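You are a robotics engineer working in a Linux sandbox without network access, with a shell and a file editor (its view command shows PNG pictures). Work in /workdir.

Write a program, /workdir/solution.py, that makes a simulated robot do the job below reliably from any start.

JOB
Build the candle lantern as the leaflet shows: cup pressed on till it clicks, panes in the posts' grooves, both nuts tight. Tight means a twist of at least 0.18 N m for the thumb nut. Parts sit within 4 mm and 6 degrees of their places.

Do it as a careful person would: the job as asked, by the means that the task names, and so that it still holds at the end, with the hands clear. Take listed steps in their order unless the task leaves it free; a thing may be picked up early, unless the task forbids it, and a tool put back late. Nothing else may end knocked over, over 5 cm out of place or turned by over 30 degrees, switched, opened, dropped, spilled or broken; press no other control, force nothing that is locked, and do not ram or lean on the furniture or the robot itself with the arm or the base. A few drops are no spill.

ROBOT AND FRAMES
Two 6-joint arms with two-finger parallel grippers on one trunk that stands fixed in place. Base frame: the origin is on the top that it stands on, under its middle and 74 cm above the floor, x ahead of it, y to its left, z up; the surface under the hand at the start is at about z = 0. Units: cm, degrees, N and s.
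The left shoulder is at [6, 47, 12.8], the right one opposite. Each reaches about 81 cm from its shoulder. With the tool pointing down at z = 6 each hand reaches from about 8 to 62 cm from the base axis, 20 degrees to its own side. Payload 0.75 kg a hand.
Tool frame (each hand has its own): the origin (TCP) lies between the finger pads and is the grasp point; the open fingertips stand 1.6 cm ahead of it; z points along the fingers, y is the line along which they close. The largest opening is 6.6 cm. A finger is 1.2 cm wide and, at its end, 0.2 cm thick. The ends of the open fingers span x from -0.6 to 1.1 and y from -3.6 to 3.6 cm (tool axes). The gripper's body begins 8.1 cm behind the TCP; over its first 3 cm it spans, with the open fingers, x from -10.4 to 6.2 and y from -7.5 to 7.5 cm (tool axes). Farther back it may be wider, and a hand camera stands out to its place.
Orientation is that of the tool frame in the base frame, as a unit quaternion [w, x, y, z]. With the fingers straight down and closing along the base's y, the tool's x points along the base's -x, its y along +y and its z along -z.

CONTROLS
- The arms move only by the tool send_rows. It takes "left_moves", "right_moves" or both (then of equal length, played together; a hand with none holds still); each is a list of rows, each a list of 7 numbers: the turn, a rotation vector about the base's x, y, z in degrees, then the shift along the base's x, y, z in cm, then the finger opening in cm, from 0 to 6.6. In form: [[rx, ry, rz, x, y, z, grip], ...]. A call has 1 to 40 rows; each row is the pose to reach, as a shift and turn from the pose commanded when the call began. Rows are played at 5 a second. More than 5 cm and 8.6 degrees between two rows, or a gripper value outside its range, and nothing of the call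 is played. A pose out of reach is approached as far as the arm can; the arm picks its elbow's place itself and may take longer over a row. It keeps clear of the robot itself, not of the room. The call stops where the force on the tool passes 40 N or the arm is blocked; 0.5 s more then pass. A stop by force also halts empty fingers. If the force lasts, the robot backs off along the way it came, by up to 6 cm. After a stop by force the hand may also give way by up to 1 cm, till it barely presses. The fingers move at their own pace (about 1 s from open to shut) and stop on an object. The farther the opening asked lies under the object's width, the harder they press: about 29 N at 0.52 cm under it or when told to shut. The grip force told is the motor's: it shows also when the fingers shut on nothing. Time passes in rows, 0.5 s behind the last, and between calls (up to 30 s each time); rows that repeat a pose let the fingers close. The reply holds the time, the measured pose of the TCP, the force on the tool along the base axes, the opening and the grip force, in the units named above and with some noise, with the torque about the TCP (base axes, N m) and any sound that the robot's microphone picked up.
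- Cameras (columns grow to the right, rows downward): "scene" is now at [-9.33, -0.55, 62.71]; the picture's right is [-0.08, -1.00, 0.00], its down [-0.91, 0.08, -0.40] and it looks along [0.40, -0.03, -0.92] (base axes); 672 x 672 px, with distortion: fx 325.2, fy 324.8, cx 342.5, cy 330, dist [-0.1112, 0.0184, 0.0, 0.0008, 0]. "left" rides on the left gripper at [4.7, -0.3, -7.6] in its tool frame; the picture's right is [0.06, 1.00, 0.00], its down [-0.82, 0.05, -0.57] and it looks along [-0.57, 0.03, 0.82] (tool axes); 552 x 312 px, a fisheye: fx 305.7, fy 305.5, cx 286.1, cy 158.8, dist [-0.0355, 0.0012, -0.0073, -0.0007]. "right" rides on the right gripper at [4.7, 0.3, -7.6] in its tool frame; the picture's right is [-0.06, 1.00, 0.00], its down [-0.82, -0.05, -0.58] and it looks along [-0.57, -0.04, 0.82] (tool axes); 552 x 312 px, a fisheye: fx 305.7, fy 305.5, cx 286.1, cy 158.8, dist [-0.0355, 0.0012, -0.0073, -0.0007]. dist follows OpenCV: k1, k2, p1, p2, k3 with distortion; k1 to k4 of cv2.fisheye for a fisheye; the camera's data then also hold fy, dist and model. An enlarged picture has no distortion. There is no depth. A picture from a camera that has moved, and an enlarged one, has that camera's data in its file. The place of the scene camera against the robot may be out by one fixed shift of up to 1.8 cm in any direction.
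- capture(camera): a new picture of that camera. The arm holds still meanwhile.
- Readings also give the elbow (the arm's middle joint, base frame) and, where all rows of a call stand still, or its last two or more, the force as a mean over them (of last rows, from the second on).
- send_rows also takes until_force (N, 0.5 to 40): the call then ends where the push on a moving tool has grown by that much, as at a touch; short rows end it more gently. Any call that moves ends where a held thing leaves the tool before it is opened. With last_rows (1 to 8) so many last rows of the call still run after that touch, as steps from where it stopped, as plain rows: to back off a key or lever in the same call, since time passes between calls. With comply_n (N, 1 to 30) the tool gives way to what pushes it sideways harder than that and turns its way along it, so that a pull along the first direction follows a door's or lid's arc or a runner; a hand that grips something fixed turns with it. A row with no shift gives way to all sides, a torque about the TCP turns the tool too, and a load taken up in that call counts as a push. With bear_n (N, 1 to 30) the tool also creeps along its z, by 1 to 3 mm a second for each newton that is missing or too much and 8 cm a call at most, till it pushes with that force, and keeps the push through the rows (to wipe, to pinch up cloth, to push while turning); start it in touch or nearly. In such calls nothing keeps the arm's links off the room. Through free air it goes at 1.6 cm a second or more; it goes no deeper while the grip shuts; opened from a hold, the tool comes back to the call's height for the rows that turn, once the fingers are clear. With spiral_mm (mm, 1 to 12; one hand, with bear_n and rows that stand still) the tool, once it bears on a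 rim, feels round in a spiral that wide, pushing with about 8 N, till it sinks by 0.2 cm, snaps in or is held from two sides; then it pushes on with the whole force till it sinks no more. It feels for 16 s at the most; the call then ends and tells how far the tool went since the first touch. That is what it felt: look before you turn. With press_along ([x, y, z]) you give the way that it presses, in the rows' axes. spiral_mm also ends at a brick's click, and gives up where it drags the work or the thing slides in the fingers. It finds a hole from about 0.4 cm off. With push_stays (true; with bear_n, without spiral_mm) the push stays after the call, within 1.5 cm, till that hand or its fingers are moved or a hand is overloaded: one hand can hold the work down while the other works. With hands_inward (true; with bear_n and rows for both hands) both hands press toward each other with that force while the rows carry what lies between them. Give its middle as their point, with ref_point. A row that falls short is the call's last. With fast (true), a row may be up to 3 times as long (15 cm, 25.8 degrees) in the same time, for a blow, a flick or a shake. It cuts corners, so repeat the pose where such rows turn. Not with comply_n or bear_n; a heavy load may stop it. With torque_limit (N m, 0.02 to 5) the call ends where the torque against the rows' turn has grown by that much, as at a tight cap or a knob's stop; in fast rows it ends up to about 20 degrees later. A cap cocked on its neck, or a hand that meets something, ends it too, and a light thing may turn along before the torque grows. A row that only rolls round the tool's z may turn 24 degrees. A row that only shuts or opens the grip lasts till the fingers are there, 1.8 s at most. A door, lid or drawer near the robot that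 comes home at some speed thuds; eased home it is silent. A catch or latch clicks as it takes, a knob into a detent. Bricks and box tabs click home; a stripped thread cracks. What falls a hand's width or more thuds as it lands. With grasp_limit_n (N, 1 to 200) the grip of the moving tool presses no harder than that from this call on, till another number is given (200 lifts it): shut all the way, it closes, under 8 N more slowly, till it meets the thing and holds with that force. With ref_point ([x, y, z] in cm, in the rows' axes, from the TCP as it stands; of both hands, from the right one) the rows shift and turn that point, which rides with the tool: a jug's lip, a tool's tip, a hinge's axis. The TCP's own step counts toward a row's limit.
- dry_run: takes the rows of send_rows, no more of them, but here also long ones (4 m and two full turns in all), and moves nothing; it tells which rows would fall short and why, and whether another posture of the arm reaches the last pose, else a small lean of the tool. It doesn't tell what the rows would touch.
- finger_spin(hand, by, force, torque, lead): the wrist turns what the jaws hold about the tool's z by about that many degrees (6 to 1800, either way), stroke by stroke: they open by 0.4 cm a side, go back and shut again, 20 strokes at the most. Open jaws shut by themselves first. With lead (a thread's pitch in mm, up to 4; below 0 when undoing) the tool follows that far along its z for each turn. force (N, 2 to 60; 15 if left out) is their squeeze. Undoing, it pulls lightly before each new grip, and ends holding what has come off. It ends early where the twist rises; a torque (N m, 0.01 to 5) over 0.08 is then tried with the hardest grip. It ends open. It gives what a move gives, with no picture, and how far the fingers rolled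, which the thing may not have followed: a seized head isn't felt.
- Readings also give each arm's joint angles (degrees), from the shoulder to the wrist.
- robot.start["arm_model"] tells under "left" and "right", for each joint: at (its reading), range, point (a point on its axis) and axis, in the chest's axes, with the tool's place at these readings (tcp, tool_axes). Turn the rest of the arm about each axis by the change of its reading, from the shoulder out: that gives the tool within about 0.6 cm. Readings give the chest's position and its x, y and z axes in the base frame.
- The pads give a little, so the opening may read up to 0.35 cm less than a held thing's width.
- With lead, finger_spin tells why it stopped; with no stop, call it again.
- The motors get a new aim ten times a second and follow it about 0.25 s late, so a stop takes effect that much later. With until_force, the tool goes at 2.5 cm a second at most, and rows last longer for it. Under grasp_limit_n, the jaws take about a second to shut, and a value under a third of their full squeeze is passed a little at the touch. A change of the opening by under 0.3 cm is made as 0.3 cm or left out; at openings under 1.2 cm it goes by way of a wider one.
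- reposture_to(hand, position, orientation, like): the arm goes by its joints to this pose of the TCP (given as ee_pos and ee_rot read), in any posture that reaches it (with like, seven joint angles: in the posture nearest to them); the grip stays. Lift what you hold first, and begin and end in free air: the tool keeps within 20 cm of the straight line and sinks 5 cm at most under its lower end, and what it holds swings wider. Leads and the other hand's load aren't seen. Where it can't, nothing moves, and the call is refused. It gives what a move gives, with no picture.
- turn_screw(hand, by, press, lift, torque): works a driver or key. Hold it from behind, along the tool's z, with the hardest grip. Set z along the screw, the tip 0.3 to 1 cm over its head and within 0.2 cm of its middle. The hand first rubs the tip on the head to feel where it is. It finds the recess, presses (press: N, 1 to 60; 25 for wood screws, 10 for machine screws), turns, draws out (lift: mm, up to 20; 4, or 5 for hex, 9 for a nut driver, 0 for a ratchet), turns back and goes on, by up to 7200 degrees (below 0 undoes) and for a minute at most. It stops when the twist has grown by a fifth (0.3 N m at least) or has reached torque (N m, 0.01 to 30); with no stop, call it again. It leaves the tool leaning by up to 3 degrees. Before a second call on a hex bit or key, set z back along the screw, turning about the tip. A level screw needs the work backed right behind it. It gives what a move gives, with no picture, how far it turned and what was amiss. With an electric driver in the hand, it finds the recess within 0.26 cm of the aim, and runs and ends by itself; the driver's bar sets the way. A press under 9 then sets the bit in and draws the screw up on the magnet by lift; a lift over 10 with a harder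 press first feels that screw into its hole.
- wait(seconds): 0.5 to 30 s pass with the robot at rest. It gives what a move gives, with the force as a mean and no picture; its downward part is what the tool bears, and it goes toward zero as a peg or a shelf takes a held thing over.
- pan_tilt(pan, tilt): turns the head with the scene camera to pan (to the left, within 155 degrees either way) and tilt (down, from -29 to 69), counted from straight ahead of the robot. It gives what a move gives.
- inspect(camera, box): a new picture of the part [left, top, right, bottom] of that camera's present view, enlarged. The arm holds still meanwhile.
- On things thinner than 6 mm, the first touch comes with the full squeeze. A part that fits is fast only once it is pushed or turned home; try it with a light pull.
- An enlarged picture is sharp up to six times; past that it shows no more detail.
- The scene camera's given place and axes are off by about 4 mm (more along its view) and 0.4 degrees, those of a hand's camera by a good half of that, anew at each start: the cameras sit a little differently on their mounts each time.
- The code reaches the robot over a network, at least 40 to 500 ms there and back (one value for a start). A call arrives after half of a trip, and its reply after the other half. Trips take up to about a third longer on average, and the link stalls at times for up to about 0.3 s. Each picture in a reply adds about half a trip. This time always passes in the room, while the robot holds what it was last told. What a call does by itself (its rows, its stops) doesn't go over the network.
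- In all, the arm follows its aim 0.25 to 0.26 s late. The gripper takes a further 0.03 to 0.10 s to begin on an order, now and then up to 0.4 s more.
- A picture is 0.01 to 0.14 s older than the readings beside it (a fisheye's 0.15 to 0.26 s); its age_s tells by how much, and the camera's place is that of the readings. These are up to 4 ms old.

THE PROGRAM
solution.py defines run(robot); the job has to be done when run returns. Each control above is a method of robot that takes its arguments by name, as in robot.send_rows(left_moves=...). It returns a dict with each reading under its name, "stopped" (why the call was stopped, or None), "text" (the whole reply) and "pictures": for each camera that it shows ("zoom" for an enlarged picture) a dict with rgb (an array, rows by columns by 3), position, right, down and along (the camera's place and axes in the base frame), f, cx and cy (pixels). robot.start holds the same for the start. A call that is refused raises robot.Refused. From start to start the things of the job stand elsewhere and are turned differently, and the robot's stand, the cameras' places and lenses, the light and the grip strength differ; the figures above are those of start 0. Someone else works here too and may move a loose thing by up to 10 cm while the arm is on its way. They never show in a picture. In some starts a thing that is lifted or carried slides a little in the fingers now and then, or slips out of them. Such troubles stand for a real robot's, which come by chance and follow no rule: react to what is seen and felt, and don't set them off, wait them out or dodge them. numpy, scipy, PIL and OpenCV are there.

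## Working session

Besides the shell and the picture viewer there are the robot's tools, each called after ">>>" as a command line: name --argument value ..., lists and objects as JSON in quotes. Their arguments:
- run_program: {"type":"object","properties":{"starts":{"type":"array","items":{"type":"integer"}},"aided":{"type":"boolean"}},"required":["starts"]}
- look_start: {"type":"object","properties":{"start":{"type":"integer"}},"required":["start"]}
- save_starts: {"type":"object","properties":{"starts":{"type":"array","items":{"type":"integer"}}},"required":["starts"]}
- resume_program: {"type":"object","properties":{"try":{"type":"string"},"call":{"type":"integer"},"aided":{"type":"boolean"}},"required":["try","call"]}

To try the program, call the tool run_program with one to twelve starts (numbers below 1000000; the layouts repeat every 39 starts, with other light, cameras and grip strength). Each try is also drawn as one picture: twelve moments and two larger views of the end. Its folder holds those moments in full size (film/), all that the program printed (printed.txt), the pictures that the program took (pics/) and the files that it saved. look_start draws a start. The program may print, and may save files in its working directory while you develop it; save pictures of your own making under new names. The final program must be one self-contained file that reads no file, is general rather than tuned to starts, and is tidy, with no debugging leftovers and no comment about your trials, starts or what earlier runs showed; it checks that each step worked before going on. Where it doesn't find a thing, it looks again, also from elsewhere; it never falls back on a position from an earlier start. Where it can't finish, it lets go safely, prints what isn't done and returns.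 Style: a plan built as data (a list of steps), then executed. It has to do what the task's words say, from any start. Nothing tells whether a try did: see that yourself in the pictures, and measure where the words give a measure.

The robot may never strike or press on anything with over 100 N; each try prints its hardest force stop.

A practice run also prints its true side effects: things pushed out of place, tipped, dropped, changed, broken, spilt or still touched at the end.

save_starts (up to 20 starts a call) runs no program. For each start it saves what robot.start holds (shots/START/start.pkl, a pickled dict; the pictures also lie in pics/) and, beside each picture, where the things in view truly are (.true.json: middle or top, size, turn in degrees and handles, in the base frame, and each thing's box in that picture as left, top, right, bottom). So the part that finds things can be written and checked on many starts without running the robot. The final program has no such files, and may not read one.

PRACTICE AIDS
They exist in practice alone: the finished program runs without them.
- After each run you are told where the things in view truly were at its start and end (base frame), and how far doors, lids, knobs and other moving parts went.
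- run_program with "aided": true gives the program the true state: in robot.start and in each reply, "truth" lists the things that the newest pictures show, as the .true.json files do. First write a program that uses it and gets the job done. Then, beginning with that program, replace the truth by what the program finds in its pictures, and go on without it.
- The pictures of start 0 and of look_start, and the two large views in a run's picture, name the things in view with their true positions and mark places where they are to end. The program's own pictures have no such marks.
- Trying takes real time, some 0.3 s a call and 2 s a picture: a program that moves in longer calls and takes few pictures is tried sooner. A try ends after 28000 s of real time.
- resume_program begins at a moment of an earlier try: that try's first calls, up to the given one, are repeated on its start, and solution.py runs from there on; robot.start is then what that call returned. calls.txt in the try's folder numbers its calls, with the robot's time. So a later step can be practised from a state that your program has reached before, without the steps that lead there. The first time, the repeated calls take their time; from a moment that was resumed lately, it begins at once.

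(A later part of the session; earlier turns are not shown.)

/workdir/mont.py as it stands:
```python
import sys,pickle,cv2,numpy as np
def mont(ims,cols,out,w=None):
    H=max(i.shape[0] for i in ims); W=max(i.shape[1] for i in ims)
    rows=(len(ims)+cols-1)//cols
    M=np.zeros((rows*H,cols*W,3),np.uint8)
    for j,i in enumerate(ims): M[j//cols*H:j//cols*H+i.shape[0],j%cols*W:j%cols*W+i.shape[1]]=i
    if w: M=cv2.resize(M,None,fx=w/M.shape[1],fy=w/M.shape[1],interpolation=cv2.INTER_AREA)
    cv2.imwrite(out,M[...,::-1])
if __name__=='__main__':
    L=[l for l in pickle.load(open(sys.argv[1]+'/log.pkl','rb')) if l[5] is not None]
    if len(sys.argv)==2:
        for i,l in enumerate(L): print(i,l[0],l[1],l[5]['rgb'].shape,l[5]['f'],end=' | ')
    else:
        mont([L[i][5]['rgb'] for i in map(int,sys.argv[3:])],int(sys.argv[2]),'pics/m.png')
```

```bash
cd /workdir && cat src/f_arm.py src/g_plan.py
```

```text
# ---------------------------------------------------------------- moving the arms

class Trouble(Exception):
    """A step did not go as it should; it may be tried again."""


class Play:
    """The dead bands of an arm's joints: how far an aim must lead its joint before friction lets it go."""

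    HALF = np.array([0.17, 0.8, 0.38, 0.18, 0.26, 0.15])
    SCATTER = np.array([0.06, 0.15, 0.15, 0.08, 0.13, 0.1])

    def __init__(self):
        self.bands = np.c_[np.zeros(6), self.HALF]  # middle and half width
        self.doubt = np.array([np.diag([1.0, 0.1]) * half**2 for half in self.HALF])

    def lead(self, way):
        return self.bands[:, 0] + way * self.bands[:, 1]

    def learn(self, way, short, travel):
        """Take in how far the joints, last moving that way, have stopped short."""
        growth = np.c_[self.SCATTER**2 * (0.15 + travel / 2), self.HALF**2 * travel / 2000]
        doubt = self.doubt + growth[:, None] * np.eye(2)
        row = np.c_[np.ones(6), way]
        spread = np.einsum("jab,jb->ja", doubt, row)
        gain = np.abs(way)[:, None] * spread / (np.sum(spread * row, 1) + self.SCATTER**2)[:, None]
        self.bands = self.bands + gain * short[:, None]
        self.bands[:, 1] = self.bands[:, 1].clip(0.3 * self.HALF, 2 * self.HALF)
        self.doubt = doubt - gain[:, :, None] * spread[:, None]


class Arm:
    """One arm: where it is, what it was told, and what it holds."""

    def __init__(self, start, side):
        self.side, self.linkage, self.play = side, Linkage(start, side), Play()
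        self.hand = Body(side + " hand")
        self.limbs = [Body(side + " limb", limb_shape(3.2, span)) for span in self.linkage.lengths[:2]]
        self.pedestal = Body(side + " pedestal", pedestal_shape(), flat(*self.linkage.shoulder[:2]))
        self.note(start)
        self.mount = inv(self.linkage.told(self.joints)) @ camera_pose(start["pictures"][side])
        self.camera = Body(side + " camera", None, self.mount, self.hand)
        self.aim, self.way = self.joints, np.zeros(6)
        self.opening, self.held = WIDE, None

    def note(self, reply):
        self.width = reply[self.side + "_grip_width"]
        self.force = np.array(reply[self.side + "_ft_force"])
        self.hand.shape = hand_shape(round(self.width, 1))
        self.stand(self.linkage.read(reply, self.side))

    def stand(self, joints):
        self.joints = joints
        self.hand.pose = self.linkage.real(joints)
        for limb, frame in zip(self.limbs, self.linkage.limb_poses(joints)):
            limb.pose = frame

    def rows(self, path):
        """Rows that lead the joints along a path: the aims go to the middle of their play, then ahead of the joints."""
        origin, at, rows = self.linkage.told(self.aim), self.joints, []
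        self.way = np.zeros(6)
        for joints in (at, *path):
            self.way = (self.way + (joints - at) / 0.06).clip(-1, 1)
            self.aim, at = joints + self.play.lead(self.way), joints
            rows.append([*np.roll(offset(self.linkage.told(self.aim), origin), 3).tolist(), self.opening])
        return rows

    def line(self, goal, start=None):
        """Joint angles along the straight way to goal, or None where a part of it is out of reach."""
        start = self.hand.pose if start is None else start
        step = offset(goal, start)
        count = int(max(length(step[:3]) / 1.5, length(step[3:]) / 5)) + 1
        path = [self.linkage.solve(moved(start, step * k / count), self.linkage.STRETCH + 0.5)
                for k in range(1, count + 1)]
        return None if any(joints is None for joints in path) else path


class Rig:
    """The robot's controls, with both arms kept track of."""

    def __init__(self, robot):
        self.robot = robot
        self.left, self.right = self.arms = [Arm(robot.start, side) for side in ("left", "right")]
        self.heard = ""

    def note(self, reply):
        for arm in self.arms:
            arm.note(reply)
        self.reply = reply
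        return reply

    def drive(self, paths, stride=3.0, rest=2, **options):
        """Lead arms together along their paths ({arm: joint angles}), at about stride cm a row."""
        dense = {arm: [arm.joints] for arm in paths}
        for goals in zip(*paths.values()):
            count = max(arm.linkage.rows_for(dense[arm][-1], goal, stride) for arm, goal in zip(paths, goals))
            for arm, goal in zip(paths, goals):
                dense[arm] += list(np.linspace(dense[arm][-1], goal, count + 1)[1:])
        total = len(dense[arm])
        for first in range(1, total, 30):
            hold = rest if first + 30 >= total else 0
            legs = {arm: [arm.joints, *path[first:first + 30]] for arm, path in dense.items()}
            moves = {arm.side + "_moves": arm.rows(leg[1:]) for arm, leg in legs.items()}
            reply = self.note(self.robot.send_rows(**{key: rows + rows[-1:] * hold for key, rows in moves.items()},
                                                   **options))
            for arm, leg in legs.items():
                if reply["stopped"] or "out of reach" in reply["text"]:
                    arm.aim = arm.joints
                else:
                    arm.play.learn(arm.way, leg[-1] - arm.joints, length(leg[-1] - leg[0]))
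            if reply["stopped"]:
                return reply["stopped"]
        return None

    def grip(self, arms, opening, **options):
        for arm in arms:
            arm.opening = opening
        self.drive({arm: [arm.joints] for arm in arms}, **options)

    def roll(self, arm, moves, **options):
        """Roll the tool and work the fingers, and leave the other joints be; moves are (turn, opening), one a row."""
        axis, rows, total = arm.linkage.told(arm.aim)[:3, 2], [], 0.0
        for turn, arm.opening in moves:
            total += turn
            rows.append([*(total * axis).tolist(), 0, 0, 0, arm.opening])
        reply = self.note(self.robot.send_rows(**{arm.side + "_moves": rows}, **options))
        arm.aim = arm.joints if reply["stopped"] else arm.aim + np.r_[np.zeros(5), total]
        return reply

    def slide(self, arm, goal, stride=1.5):
        """Take the tool straight to goal."""
        path = arm.line(goal)
        if path is None:
            raise Trouble(f"the {arm.side} hand does not reach")
        if self.drive({arm: path}, stride):
            raise Trouble(f"the {arm.side} hand met something")

    def nudge(self, arm, goal, point, shift):
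        """Shift a point of the tool, and take back a part of the tool's turn from goal."""
        at = arm.hand.pose @ pose(point)
        turn = offset(goal, at)[3:]
        roll = (turn @ at[:3, 2]) * at[:3, 2]
        turn = turn * (length(turn - roll) > 0.5) + roll * (length(turn - roll) <= 0.5) * (length(roll) > 0.12)
        self.slide(arm, moved(at, np.r_[shift, 0.6 * turn]) @ pose(-np.asarray(point)))

    def settle(self, arm, goal, point=(0, 0, 0), within=0.08, tries=6):
        """Correct until a point of the tool is where it belongs at goal."""
        for _ in range(tries):
            miss = apply(goal, point) - apply(arm.hand.pose, point)
            if length(miss * [1, 1, 0.4]) < within:
                break
            self.nudge(arm, goal, point, miss)

    def creep(self, arm, goal, point=(0, 0, 0), step=0.3, push=7.0, way=-Z):
        """Go along way to goal in small steps, or till the resistance has grown by push; gives the way left."""
        free, bands, stalls = [], arm.play.bands, 0
        while True:
            before = apply(arm.hand.pose, point)
            miss = apply(goal, point) - before
            left = miss @ way
            if stalls > push / 3 or (stalls and free and -arm.force @ way > np.median(free) + push):
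                arm.play.bands = bands
                return left
            if left < 0.1:
                return left
            ahead = np.clip(left, 0.15, step)
            self.nudge(arm, goal, point, (stalls == 0) * 0.8 * (miss - left * way) + ahead * way)
            if (apply(arm.hand.pose, point) - before) @ way > 0.45 * ahead:
                free.append(-arm.force @ way)
                bands, stalls = arm.play.bands, 0
            else:
                stalls += 1


# ---------------------------------------------------------------- free space

def box_around(shape, frame):
    middle, half = shape.bounds
    return np.r_[apply(frame, middle), np.abs(frame[:3, :3]) @ half]


class Space:
    """Where one arm may go among the things as they stand, with a load (shapes, and their poses in the hand)."""

    def __init__(self, arm, things, opening=None, load=None):
        self.arm, self.linkage = arm, arm.linkage
        riding = [thing for thing in things if thing.rides_on(arm.hand)]
        self.load = [(thing.shape, inv(arm.hand.pose) @ thing.pose) for thing in riding] if load is None else load
        self.hand = arm.hand.shape if opening is None else hand_shape(round(opening, 1))
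        self.fixed = [(thing.shape, thing.pose) for thing in things if thing not in (*riding, arm.hand, *arm.limbs)]
        self.boxes = np.array([box_around(*item) for item in self.fixed])
        self.own = np.array([thing is arm.pedestal for thing in things if thing not in (*riding, arm.hand, *arm.limbs)])

    def distance(self, shape, frame, skip=False):
        box = box_around(shape, frame)
        near = np.all(np.abs(self.boxes[:, :3] - box[:3]) < self.boxes[:, 3:] + box[3:] + FAR, 1) & ~np.array(skip)
        return min([FAR] + [gap(shape, frame, *self.fixed[k]) for k in np.flatnonzero(near)])

    def clearance(self, joints, table=True):
        """How near the arm and its load come to anything, up to FAR."""
        if joints is None:
            return -FAR
        tool = self.linkage.real(joints)
        moving = [(self.hand, tool), *[(shape, tool @ local) for shape, local in self.load]]
        result = min(self.distance(shape, frame) for shape, frame in moving)
        for limb, frame in zip(self.arm.limbs, self.linkage.limb_poses(joints)):
            result = min(result, self.distance(limb.shape, frame, self.own) - 0.5)
        if table:
            result = min(result, *[apply(frame, shape.cloud)[:, 2].min() for shape, frame in moving])
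        return result

    def open_between(self, start, end, margin):
        count = self.linkage.rows_for(start, end, 1.6)
        shares = np.arange(1, count + 1) / (count + 1)
        order = np.argsort(np.arange(count) * 0.618 % 1)
        return all(self.clearance(start + (end - start) * share) >= margin for share in shares[order])

    def route(self, goal):
        """Postures that lead from where the arm is to the goal posture, clear of everything."""
        random, ends = np.random.default_rng(0), [self.arm.joints, goal]
        nodes, clear = list(ends), [self.clearance(joints) for joints in ends]
        known = {}
        for attempt in range(4):
            for joints in self.stopovers(ends, random, 12 + 20 * attempt):
                if self.clearance(joints) > 2.0:
                    nodes.append(joints)
                    clear.append(2.0)
            places = np.array([np.r_[self.linkage.told(joints)[:3, 3], joints[3:] / 8] for joints in nodes])
            costs = length(places[:, None] - places) + 3.0
            while True:
                for (a, b), is_open in known.items():
                    costs[a, b] = costs[b, a] = costs[a, b] * is_open
                before = dijkstra(costs, indices=0, return_predecessors=True)[1]
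                if before[1] < 0:
                    break
                chain = [1]
                while chain[0]:
                    chain.insert(0, before[chain[0]])
                for a, b in zip(chain, chain[1:]):
                    if (a, b) not in known:
                        known[a, b] = self.open_between(nodes[a], nodes[b], min(2.0, clear[a], clear[b]) - 0.2)
                    if not known[a, b]:
                        break
                else:
                    return [nodes[k] for k in chain[1:]]
        raise Trouble(f"the {self.arm.side} arm has no free way")

    def stopovers(self, ends, random, count):
        """Postures above both ends, and others between and around them."""
        for end, rise in product(ends, (3, 7, 12, 18)):
            yield self.linkage.solve(shifted(self.linkage.real(end), rise * Z))
        for _ in range(count):
            joints = ends[0] + (ends[1] - ends[0]) * random.choice([0, 1, random.random()])
            tool = self.linkage.real(joints)
            inward = unit((self.linkage.shoulder - tool[:3, 3]) * [1, 1, 0])
            place = tool[:3, 3] + inward * random.uniform(0, 16) + random.normal(0, 4, 3)
            place[2] = random.uniform(min(tool[2, 3], 30), 37)
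            found = self.linkage.solve(pose(place, tool[:3, :3]))
            if found is not None and abs(found[5] - joints[5]) < 90:
                yield found
```

```bash
cd /workdir && cat src/h_sight.py src/j_job.py
```

```text
# ---------------------------------------------------------------- looking

def on_table(body, shift, turn):
    """A thing that stands flat may be out along the table and about the vertical only."""
    return Loose(body, (shift, shift, 0), (0, 0, 0 if body.kind.round else turn))


class Sight:
    """Takes pictures, and corrects the poses of things, hands and cameras by them."""

    GOOD = 0.5  # the least quality of a fit that is believed

    def __init__(self, rig, things):
        self.rig, self.things = rig, things
        pictures = rig.robot.start["pictures"]
        self.lenses = {name: Lens(pictures[name]) for name in ("scene", "left", "right")}
        self.head = Body("scene camera", None, camera_pose(pictures["scene"]))

    def view(self, arm=None, points=None):
        """A picture from an arm's camera, or else the scene camera; enlarged around points where they are given."""
        name, camera = (arm.side, arm.camera) if arm else ("scene", self.head)
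        if points is None:
            picture = self.rig.robot.capture(camera=name)["pictures"][name]
        else:
            lens = self.lenses[name]
            pixels = lens.project(apply(inv(camera.pose), points))
            low, high = pixels.min(0), pixels.max(0)
            side = int(np.clip((high - low).max() + 24, lens.size.max() / 6, lens.size.min()))
            corner = np.clip((low + high - side) / 2, 0, lens.size - side).astype(int)
            box = [*corner.tolist(), *(corner + side).tolist()]
            picture = self.rig.robot.inspect(camera=name, box=box)["pictures"]["zoom"]
        if arm:
            arm.stand(arm.linkage.sharpen(arm.joints, camera_pose(picture) @ inv(arm.mount)))
        return View(picture, camera)

    def screens(self):
        return [thing for thing in self.things if thing.name != "mast"]

    def measure(self, arm, views, bodies, loose, search=True, least=GOOD):
        """Fit bodies to the views, with the arm's hand loose too; a poor fit changes nothing and gives None."""
        if arm:
            loose = [Loose(arm.hand, doubt=arm.linkage.expect(arm.joints)), *loose]
        fit = Fit(views, bodies, loose, self.screens())
        fit = fit.search() if search else fit.refine()
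        if fit.quality(bodies[0]) < least:
            for item in loose:
                item.undo()
            return None
        if arm:
            root = loose[0].root
            arm.linkage.learn(arm.joints, arm.hand.pose, root @ fit.doubt[:6, :6] @ root.T)
            arm.stand(arm.joints)
        return fit

    def find_fingers(self, arm, views):
        """Correct the place of a hand's camera by where it sees the open fingers."""
        fingers = Body("fingers", finger_outline(), parent=arm.hand)
        arm.camera.local = arm.mount
        return Fit(views, [fingers], [Loose(arm.camera, 0.2, 0.25)]).search().quality()


# ---------------------------------------------------------------- the job

PARKED = np.array([0.0, -20.0, 80.0, 0.0, 120.0, 0.0])


def bearing_of(arm, place):
    outward = place - arm.linkage.shoulder
    return np.degrees(np.arctan2(outward[1], outward[0]))


def outline_points(bodies):
    return np.vstack([apply(body.pose, body.shape.cloud[::3]) for body in bodies])


class Workshop:
    """The robot, what it knows of the table, and the moves that all steps are made of."""

    def __init__(self, robot):
        self.rig = Rig(robot)
        self.left, self.right = self.arms = self.rig.arms
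        self.things = [body for arm in self.arms for body in (arm.hand, *arm.limbs, arm.pedestal)]
        self.sight = Sight(self.rig, self.things)
        self.things.append(Body("mast", mast_shape(self.sight.head.place)))

    def parts(self, kind=None):
        return [thing for thing in self.things if isinstance(thing, Part) and kind in (None, thing.kind)]

    @property
    def base(self):
        return self.parts(BASE)[0]

    def other(self, arm):
        return self.right if arm is self.left else self.left

    def space(self, arm, without=(), **options):
        """The arm's free space; the other arm is left out while it can still be sent away."""
        return Space(arm, [thing for thing in self.things if thing not in without], **options)

    def go(self, arm, joints, stride=3.5):
        if joints is None:
            raise Trouble(f"the {arm.side} hand does not reach")
        if self.rig.drive({arm: self.space(arm).route(joints)}, stride):
            raise Trouble(f"the {arm.side} arm met something")

    def park(self, *arms):
        for arm in arms or self.arms:
            if np.abs(arm.joints - PARKED).max() > 4:
                self.go(arm, PARKED)

    def viewpoints(self, arm, target, rolls):
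        """Postures from which the arm's camera looks at a point, one for each roll of the tool."""
        space, bearing = self.space(arm), bearing_of(arm, target)
        for roll in rolls:
            for tilt, distance in product((10, 25, 40, 55), (30, 35, 40)):
                axes = hand_down(bearing, tilt) @ rot(roll * Z)
                place = target - axes @ (distance * np.array([-0.45, 0, 0.89]) + arm.mount[:3, 3])
                joints = arm.linkage.solve(pose(place, axes))
                if space.clearance(joints) >= FAR - 0.5:
                    yield joints
                    break

    def calibrate(self, arm, anchor, rolls):
        """Learn the errors of an arm by looking at a thing whose pose is known."""
        views = []
        for joints in self.viewpoints(arm, anchor.place + 3 * Z, rolls):
            self.go(arm, joints)
            views.append(self.sight.view(arm))
            self.sight.measure(arm, views[-1:], [anchor], [on_table(anchor, 0.05, 0.1)])
        return views

    # ------------------------------------------------------------ choosing grips

    def arm_bodies(self):
        return [body for arm in self.arms for body in (arm.hand, *arm.limbs)]

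    def grip_cost(self, space, kind, tool, rise):
        """How awkward it is to have the tool at a part, and to come and go there; infinite where it cannot be."""
        linkage = space.linkage
        postures = [linkage.solve(frame) for frame in (tool, kind.clear_of(tool, 1.5), shifted(tool, rise * Z))]
        if any(joints is None for joints in postures) or np.ptp([joints[5] for joints in postures]) > 45:
            return np.inf
        clearance = min(space.clearance(joints, table=False) for joints in postures)
        if clearance < 0.3:
            return np.inf
        return 1 / clearance + (abs(postures[0][5]) / 180)**2 + (abs(postures[0][3]) / 45)**2

    def ways(self, part, goals, rise, tilts=(0,), lift=2.5):
        """The ways (cost, arm, grip, goal) to take a part from where it stands to one of the goals, best first."""
        kind, found = part.kind, []
        for arm in self.arms:
            space = self.space(arm, [part, *self.arm_bodies()], opening=kind.opening)
            costs = {}

            def cost(tool, height):
                key = (np.round(tool, 2) + 0.0).tobytes()
                if key not in costs:
                    costs[key] = self.grip_cost(space, kind, tool, height)
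                return costs[key]

            for tilt in tilts:
                for grip in kind.grips(tilt):
                    taking = cost(part.pose @ grip, lift) + (tilt / 20)**2
                    if taking < np.inf:
                        for goal, turn in product(goals, np.arange(0, 360, kind.period)):
                            turned = goal @ flat(0, 0, turn)
                            found.append((taking + cost(turned @ grip, rise), arm, grip, turned))
        return sorted((way for way in found if way[0] < np.inf), key=lambda way: way[0])

    # ------------------------------------------------------------ taking and letting go

    def spot(self, arm, part, shift):
        """Look with an arm's camera at a part that stands in the room; gives how far it was out."""
        before, views = part.place.copy(), [self.sight.view(arm)]
        if part.parent is None:
            found = self.sight.measure(arm, views, [part], [on_table(part, shift, 4 * shift)])
        else:
            loose = [Loose(part, 0.05, (1, 1, 1)), on_table(part.parent, shift / 2, shift)]
            found = self.sight.measure(arm, views, [part, part.parent], loose)
        if not found:
            raise Trouble(f"the {part.name} is not where it was")
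        return length(part.place - before)

    def pick(self, arm, part, grip, lift=2.5):
        kind, rig = part.kind, self.rig
        self.park(self.other(arm))
        arm.opening = kind.opening
        above = kind.clear_of(part.pose @ grip, 3.0)
        joints = arm.linkage.solve(above)
        self.go(arm, arm.linkage.solve(kind.clear_of(part.pose @ grip, 1.5)) if joints is None else joints)
        self.spot(arm, part, 0.6)
        rig.slide(arm, kind.clear_of(part.pose @ grip, 0.5))
        rig.settle(arm, kind.clear_of(part.pose @ grip, 0.5), within=0.15)
        self.spot(arm, part, 0.15)
        tool = part.pose @ grip
        rig.slide(arm, tool @ pose(-0.8 * Z), 1.0)
        rig.creep(arm, tool, step=0.4, way=tool[:3, 2])
        rig.settle(arm, tool, within=0.1)
        rig.grip([arm], 0.0)
        if abs(arm.width - kind.width + 0.1) > 0.4:
            rig.grip([arm], kind.opening)
            rig.slide(arm, kind.clear_of(arm.hand.pose))
            raise Trouble(f"the fingers missed the {part.name}")
        held_at = pose(kind.point)
        slack = offset(inv(arm.hand.pose) @ part.pose @ grip @ held_at, held_at) * [1, 0, 1, 0, 1, 0]
        part.parent, arm.held = arm.hand, part
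        part.local = moved(held_at, slack) @ inv(held_at) @ inv(grip)
        rig.slide(arm, shifted(arm.hand.pose, lift * Z), 0.8)

    def in_hand(self, arm, slack=1.0):
        """The held part, as loose as the fingers leave it."""
        part = arm.held
        pivot = apply(inv(part.local), part.kind.point)
        return Loose(part, np.array([0.15, 0.04, 0.15]) * slack, np.array([0.4, 1.5, 0.4]) * slack, pivot,
                     arm.hand.pose[:3, :3])

    def release(self, arm, parent=None):
        part = arm.held
        part.attach(parent)
        arm.held = None
        self.rig.grip([arm], part.kind.opening)
        self.rig.slide(arm, part.kind.clear_of(arm.hand.pose), 1.0)

    # ------------------------------------------------------------ moving the base

    def carry_base(self, spot):
        carry = next((carry for carry in Carry.options(self, spot) if carry.feasible()), None)
        if carry is None:
            raise Trouble("the base cannot be carried there")
        rig, base = self.rig, self.base
        for arm in self.arms:
            arm.opening = 3.0
            self.go(arm, arm.linkage.solve(carry.tool(arm, base.pose) @ pose(-5.5 * Z)))
            self.spot(arm, base, 0.3)
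        for arm in self.arms:
            self.spot(arm, base, 0.2)
            rig.slide(arm, carry.tool(arm, base.pose))
            rig.settle(arm, carry.tool(arm, base.pose), within=0.1)
        rig.grip(self.arms, 0.0)
        poses = carry.poses()
        paths = {}
        for arm in self.arms:
            slack = inv(carry.tool(arm, poses[0])) @ arm.hand.pose
            paths[arm] = [arm.linkage.solve(carry.tool(arm, frame) @ slack, 60) for frame in poses[1:]]
        for part, stride in ((slice(1), 0.5), (slice(1, -1), 1.2), (slice(-1, None), 0.4)):
            rig.drive({arm: path[part] for arm, path in paths.items()}, stride)
        rig.drive({arm: path[-1:] for arm, path in paths.items()})
        base.pose = poses[-1]
        rig.grip(self.arms, 3.0)
        rig.drive({arm: [arm.linkage.solve(arm.hand.pose @ pose(-5.5 * Z))] for arm in self.arms}, 1.0)


class Carry:
    """A way for both hands to carry the base, each by the top of a rod, to another spot."""

    def __init__(self, shop, side, turn, spot, tilts, lift, turning):
        self.shop, self.turn, self.spot, self.lift, self.turning = shop, turn, spot, lift, turning
        self.sides, self.tilts = dict(zip(shop.arms, (side, -side))), dict(zip(shop.arms, tilts))

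    @classmethod
    def options(cls, shop, spot):
        """The left hand takes the rod that ends up on its side."""
        turns = [(side, yaw_of(spot) % 180 - 90 - wrap(yaw_of(shop.base.pose) - 90 * side)) for side in (1, -1)]
        for lift, (side, turn), turning, tilts in product(
                (1.5, 3.5, 6.0, 9.5), sorted(turns, key=lambda item: abs(item[1])), ((0, 1), (0.5, 1), (0, 0.5)),
                ((35, 35), (35, 55), (55, 35), (55, 55), (55, 70), (70, 55))):
            yield cls(shop, side, turn, spot, tilts, lift, turning)

    def poses(self):
        start = self.shop.base.pose
        shift, (early, late) = self.spot[:3, 3] - start[:3, 3], self.turning
        shares = np.linspace(0, 1, int(length(shift) / 2.5 + abs(self.turn) / 10) + 2)
        turns = self.turn * np.clip((shares - early) / (late - early), 0, 1)
        high = [moved(start, np.r_[shift * share + self.lift * Z, turn * Z]) for share, turn in zip(shares, turns)]
        return [start, *high, shifted(high[-1], -self.lift * Z)]

    def tool(self, arm, base_pose):
        place = apply(base_pose, (self.sides[arm] * ROD, 0, ROD_TOP - 1.5))
        return pose(place, hand_down(bearing_of(arm, place), self.tilts[arm])) @ pose((-PAD, 0, -0.2))

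    def feasible(self):
        shop, poses, hand = self.shop, self.poses(), hand_shape(3.0)
        tools = [[self.tool(arm, frame) for arm in shop.arms] for frame in poses]
        tools += [[tool @ pose(-5.5 * Z) for tool in pair] for pair in (tools[0], tools[-1])]
        if any(arm.linkage.joints_told(tool, 58) is None for pair in tools for arm, tool in zip(shop.arms, pair)):
            return False
        load = [thing for thing in shop.things if thing.rides_on(shop.base)]
        spaces = [shop.space(arm, load + shop.arm_bodies(), opening=3.0) for arm in shop.arms]
        others = [thing for thing in load if thing is not shop.base]
        bases = [*poses, poses[0], poses[-1]]
        if any(gap(hand, tool, thing.shape, frame @ thing.local) < 0.5
               for frame, pair in zip(bases, tools) for tool in pair for thing in others):
            return False
        least = min(1.0, spaces[0].distance(BASE.shape, poses[1]) - 0.05)
        return (all(spaces[0].distance(BASE.shape, frame) > least for frame in poses[2:-1])
                and all(gap(hand, left, hand, right) > 1.5 for left, right in tools)
                and all(space.clearance(space.linkage.solve(tool)) > 1.0
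                        for pair in tools for space, tool in zip(spaces, pair)))
```

```bash
cd /workdir && cat src/k_build.py harness.py dev.py
```

```text
# ---------------------------------------------------------------- the plan

class Step:
    """One part to put in: its seat on the base, and the heights over the seat at which it has to find its way in."""

    def __init__(self, name, kind, seat, entries, guides=(), finish="rest"):
        self.name, self.kind, self.seat, self.entries = name, kind, seat, entries
        self.guides = guides  # earlier steps, each with a point of its part that leads this one
        self.finish = finish
        self.part = None


def make_plan():
    top = BOARD + POST
    posts = [Step(f"post {k + 1}", CORNER_POST, flat(a * SOCKET, b * SOCKET, 180 + 90 * k, BOARD), [TENON])
             for k, (a, b) in enumerate(CORNERS)]
    panes = [Step(f"pane {k + 1}", GLASS, flat(0, 0, 90 * k) @ flat(0, SOCKET, 0, BOARD), [POST + TENON, POST],
                  [(posts[k], (0.7, 0, POST)), (posts[(k + 1) % 4], (0, 0.7, POST))]) for k in range(4)]
    frame = Step("top frame", TOP_FRAME, flat(0, 0, 0, top), [ROD_TOP - top, TENON])
    return [
        Step("cup", CUP, flat(0, 0, 0, BOARD), [0.7], finish="click"),
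        Step("candle", CANDLE, flat(0, 0, 0, BOARD + 1.4), [2.0]),
        *posts, *panes, frame,
        Step("hood", HOOD, flat(0, 0, 0, top + FRAME - 0.8), [0.8], [(frame, 3 * X), (frame, -3 * X)]),
        Step("strap", STRAP, flat(0, 0, 0, top + FRAME), [ROD_TOP - top - FRAME]),
        *[Step(f"nut {k + 1}", NUT, flat(x, 0, 0, top + FRAME + 0.25), [ROD_TOP - top - FRAME - 0.25], finish="screw")
          for k, x in enumerate((ROD, -ROD))]]


PROBES = 0.09 * np.array([(0, 0, 0), (0, 0, 0), (0, 1, 0), (0, -1, 0), (1, 0, 0), (-1, 0, 0), (1, 1, 0), (-1, -1, 0)])


class Builder(Workshop):

    def assembly(self):
        return [part for part in self.parts() if part.rides_on(self.base)]

    def seat_of(self, step):
        """The step's seat in the room, shifted and turned along with the parts that lead into it."""
        seat = step.seat
        if step.guides:
            drawn = np.array([apply(guide.seat @ guide.turn, point) for guide, point in step.guides])
            found = np.array([apply(guide.part.local, point) for guide, point in step.guides])
            turn = np.degrees(np.cross(unit(drawn[1] - drawn[0]), unit(found[1] - found[0]))[2])
            seat = moved(seat, np.r_[(found - drawn).mean(0)[:2], 0, 0, 0, turn])
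        return self.base.pose @ seat @ step.turn

    def look_at_work(self, arm, part, slack, around):
        """Fit a part, held or put in, and the lantern to pictures from the hand and from the head."""
        others = [other for other in self.assembly() if other is not part]
        views = [self.sight.view(arm), self.sight.view(None, around)]
        loose = [self.in_hand(arm, slack) if part is arm.held else Loose(part, 0.15 * slack, 1.5 * slack),
                 on_table(self.base, 0.15 * slack, 0.5 * slack),
                 *[Loose(other, (0.03, 0.03, 0.02), (0.1, 0.1, 1.5 if other.kind is CORNER_POST else 0.2))
                   for other in others if other.kind in (CORNER_POST, TOP_FRAME)]]
        if not self.sight.measure(arm, views, [part, *others], loose, least=0.4):
            raise Trouble(f"the {part.name} is not where it should be")

    def insert(self, arm, step):
        rig, part = self.rig, arm.held

        def tool(height, shift=np.zeros(3)):
            return self.seat_of(step) @ pose(shift + height * Z) @ inv(part.local)

        def look(slack):
            around = np.vstack([outline_points([part]), outline_points([self.base])])
            self.look_at_work(arm, part, slack, around)

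        self.go(arm, arm.linkage.solve(tool(step.entries[0] + 1.2)))
        look(1.0)
        rig.slide(arm, tool(step.entries[0] + 0.7), 0.5)
        for entry in step.entries:
            for probe in PROBES:
                rig.creep(arm, tool(entry + 0.5), part.local[:3, 3], 0.4)
                look(0.4)
                left = rig.creep(arm, tool(entry - 0.45, probe), part.local[:3, 3])
                log('entry', entry, left, offset(part.pose, self.seat_of(step)))
                if left < 0.15:
                    break
                rig.slide(arm, tool(entry + 0.7), 0.5)
            else:
                raise Trouble(f"the {part.name} does not go in")
        rig.creep(arm, tool(0.5), part.local[:3, 3], 0.8, 12)
        left = rig.creep(arm, tool(-0.6), part.local[:3, 3], 0.2, 7 if step.finish == "rest" else 26)
        log('seated', left - 0.6, offset(part.pose, self.seat_of(step)))

    def install(self, step):
        placed = self.assembly()
        ways = [(*way, part) for part in self.parts(step.kind) if part not in placed
                for way in self.ways(part, [self.base.pose @ step.seat], step.entries[0] + 1.2)[:1]]
        cost, arm, grip, goal, part = min(ways, key=lambda way: way[0])
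        log('WAY', step.name, arm.side, cost)
        step.turn = inv(self.base.pose @ step.seat) @ goal
        self.pick(arm, part, grip, 2.5 if part.parent is None else 3.5)
        self.insert(arm, step)
        self.release(arm, self.base)
        step.part = part
        self.look_at_work(arm, part, 1.0, outline_points([self.base]))
        log('DONE', step.name, offset(part.pose, self.seat_of(step)))
"""dev only: logging, checkpoints, truth"""
from dev import *
import dev,os
LOG=open('log.txt','w') if not os.getcwd().rstrip('/').endswith('workdir') else sys.stdout
class Counted:
    def __init__(s,robot,n=0): s.__dict__.update(r=robot,n=n,truth=None,last=None,t=0,pic=None)
    def __getattr__(s,k):
        a=getattr(s.r,k)
        if k in('start','Refused'): return a
        def f(**kw):
            s.__dict__['n']+=1; r=a(**kw); s.__dict__['last']=r
            if r.get('truth'): s.__dict__['truth']=r['truth']
            if 't' in r: s.__dict__['t']=r['t']
            if r.get('stopped'): log('STOPPED',r['stopped'])
            extra=[l for l in r['text'].split('\n') if not l.startswith(('t:','left_','right_','chest','head pan','left joints allow','right joints allow','taken','truth'))] if k not in('capture','inspect') else []
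            if extra: log('EXTRA',extra)
            return r
        return f
R=[None]
def log(*a):
    print('[%d %.0fs]'%((R[0].n,R[0].t) if R[0] else (0,0)),*a,file=LOG,flush=True)
def fmt(T): return '(%.2f %.2f %.2f y%.1f l%.1f)'%(*T[:3,3],yaw_of(T),lean_of(T))
_measure=Sight.measure
def measure(self,arm,views,bodies,loose,*a,**k):
    t=time.process_time(); h0=arm.hand.pose if arm else None; fits=[]
    _undo=Loose.undo; shots=[]
    def draw():
        if not shots: shots.append([overlay(v,bodies,self.screens()) for v in views])
    def undo(s): draw(); _undo(s)
    _q=Fit.quality
    def q(s,b=None): fits[:]=[s]; return _q(s,b)
    Loose.undo=undo; Fit.quality=q
    try: f=_measure(self,arm,views,bodies,loose,*a,**k)
    finally: Loose.undo=_undo; Fit.quality=_q
    draw(); os.makedirs('ov',exist_ok=True); mont(shots[0],len(views),'ov/%04d.jpg'%R[0].n)
    log('look',arm.side[0] if arm else '-','OK' if f else 'FAIL',' '.join('%s %.2f/%d'%(b.name,fits[0].quality(b),fits[0].seen[b]) for b in bodies),'| hand',offset(arm.hand.pose,h0) if arm else '',
        *['| %s %s'%(l.body.name,offset(l.frame(),(l.first if l.body.parent is None else l.body.parent.pose@l.first)@l.pivot)) for l in loose[:3]],'%.1fs'%(time.process_time()-t))
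    return f
Sight.measure=measure
def wrap_robot(robot,n=0): R[0]=Counted(robot,n); return R[0]
def save(shop,tag=''):
    r=shop.rig.robot; shop.rig.robot=None; rep=shop.rig.reply; shop.rig.reply=None
    pickle.dump((shop,r.n),open('state_%d.pkl'%r.n,'wb')); shop.rig.robot=r; shop.rig.reply=rep; log('SAVED',tag)
def load(robot,path):
    shop,n=pickle.load(open('/workdir/runs/'+path,'rb')); shop.rig.robot=wrap_robot(robot,n)
    for a in shop.arms:
        if a.side+'_ee_pos' in robot.start: assert np.abs(a.linkage.read(robot.start,a.side)-a.joints).max()<1,'wrong call'
    for a in shop.arms:
        if not hasattr(a,'play'): a.play=Play(); a.play.bands[:,0]=a.aim-a.joints-a.way*a.play.HALF
    for p in shop.parts(): p.kind=[k for k in globals().values() if isinstance(k,Kind) and k.name==p.name][0]; p.shape=p.kind.shape
    if hasattr(shop,'plan'):
        new=make_plan()
        for a,b in zip(new,shop.plan): a.__dict__.update({k:v for k,v in b.__dict__.items() if k in('part','turn')})
        shop.plan=new
    return shop
NAMES={'lantern base':BASE,'beeswax candle':CANDLE,'corner post':CORNER_POST,'glass pane':GLASS,'top frame':TOP_FRAME,'copper hood':HOOD,'strap handle':STRAP,'candle cup':CUP,'thumb nut':NUT}
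def seed(shop,truth):
    for t in truth:
        k=NAMES[t['name']]; shop.things.append(Part(k,flat(*t['centre'][:2],t['yaw'],{CORNER_POST:2.0,GLASS:0.5}.get(k,0))))
    for k,r in((CORNER_POST,POST_RACK),(GLASS,PANE_RACK)):
        p=np.array([b.place for b in shop.parts(k)]); rack=Part(r,flat(p[:,0].mean(),p[:,1].mean())); shop.things.append(rack)
        for b in shop.parts(k): b.attach(rack)
def show_truth(*names):
    for t in R[0].truth or []:
        if any(n in t['name'] for n in names): log('   truth',t['name'],t['centre'],t['yaw'],t['tilt'],t['foot_top_z'])

_nudge=Rig.nudge
VERBOSE=[0]
def nudge(self,arm,goal,point,shift):
    b=apply(arm.hand.pose,point); _nudge(self,arm,goal,point,shift); a=apply(arm.hand.pose,point)
    if VERBOSE[0]: log('   nudge',shift,'gone',a-b,'miss',apply(goal,point)-a,offset(goal,arm.hand.pose)[3:],'F',arm.force)
Rig.nudge=nudge
dev.log=log
REC=open('play.txt','w') if LOG is not sys.stdout else None
_rows=Arm.rows
def rows(self,path):
    self.play.rec=(self.side,self.joints,path[-1]); return _rows(self,path)
Arm.rows=rows
_learn=Play.learn
def learn(self,way,short,travel):
    side,q0,goal=self.rec
    print(R[0].n,int(side=='right'),*np.r_[q0,goal,way,self.lead(way),short,self.bands[:,1]].round(3),file=REC,flush=True)
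    _learn(self,way,short,travel)
Play.learn=learn
import glob,pickle,json,sys,time
for f in sorted(glob.glob('/workdir/src/*.py')): exec(compile(open(f).read(),f,'exec'))
np.set_printoptions(precision=2,suppress=True,linewidth=180)
from mont import mont
def pics(run): return [l for l in pickle.load(open(run+'/log.pkl','rb')) if l[5] is not None]
def overlay(view,bodies,screens=(),k=1,crop=None,gamma=0.8):
    im=cv2.resize((255*(view.rgb/255)**gamma).astype(np.uint8),None,fx=k,fy=k,interpolation=cv2.INTER_CUBIC)
    allp=[]
    for b in bodies:
        t=Trace(view,b,[*bodies,*screens],4.0)
        if len(t.points)==0: continue
        t.locate(); gap,clear=t.match(3,1); allp.append(t.pixels)
        for p,g,c in zip(t.pixels,gap,clear):
            q=np.rint((p+0.5)*k-0.5).astype(int)
            im[max(q[1],0):q[1]+1+(k>1),max(q[0],0):q[0]+1+(k>1)]=(0,255,0) if abs(g)<1 and c>0.4 else (255,0,255)
    if crop and allp:
        a=np.vstack(allp); c=((a.min(0)+a.max(0))/2*k).astype(int); c=c.clip(crop//2,np.maximum(np.array(im.shape[1::-1])-crop//2,crop//2))
        im=im[max(c[1]-crop//2,0):c[1]+crop//2,max(c[0]-crop//2,0):c[0]+crop//2]
    return im
def filepic(base):
    p=json.load(open(base+'.json')); p['rgb']=cv2.imread(base+'.png')[...,::-1].copy(); return p
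def rectify(view,frame,hx,hy,s=40):
    gx,gy=np.meshgrid(np.arange(-hx,hx,1/s),np.arange(hy,-hy,-1/s))
    px=view.project(apply(frame,np.stack([gx,gy,0*gx],-1))).astype(np.float32)
    return cv2.remap(view.rgb,px,None,cv2.INTER_CUBIC)
```

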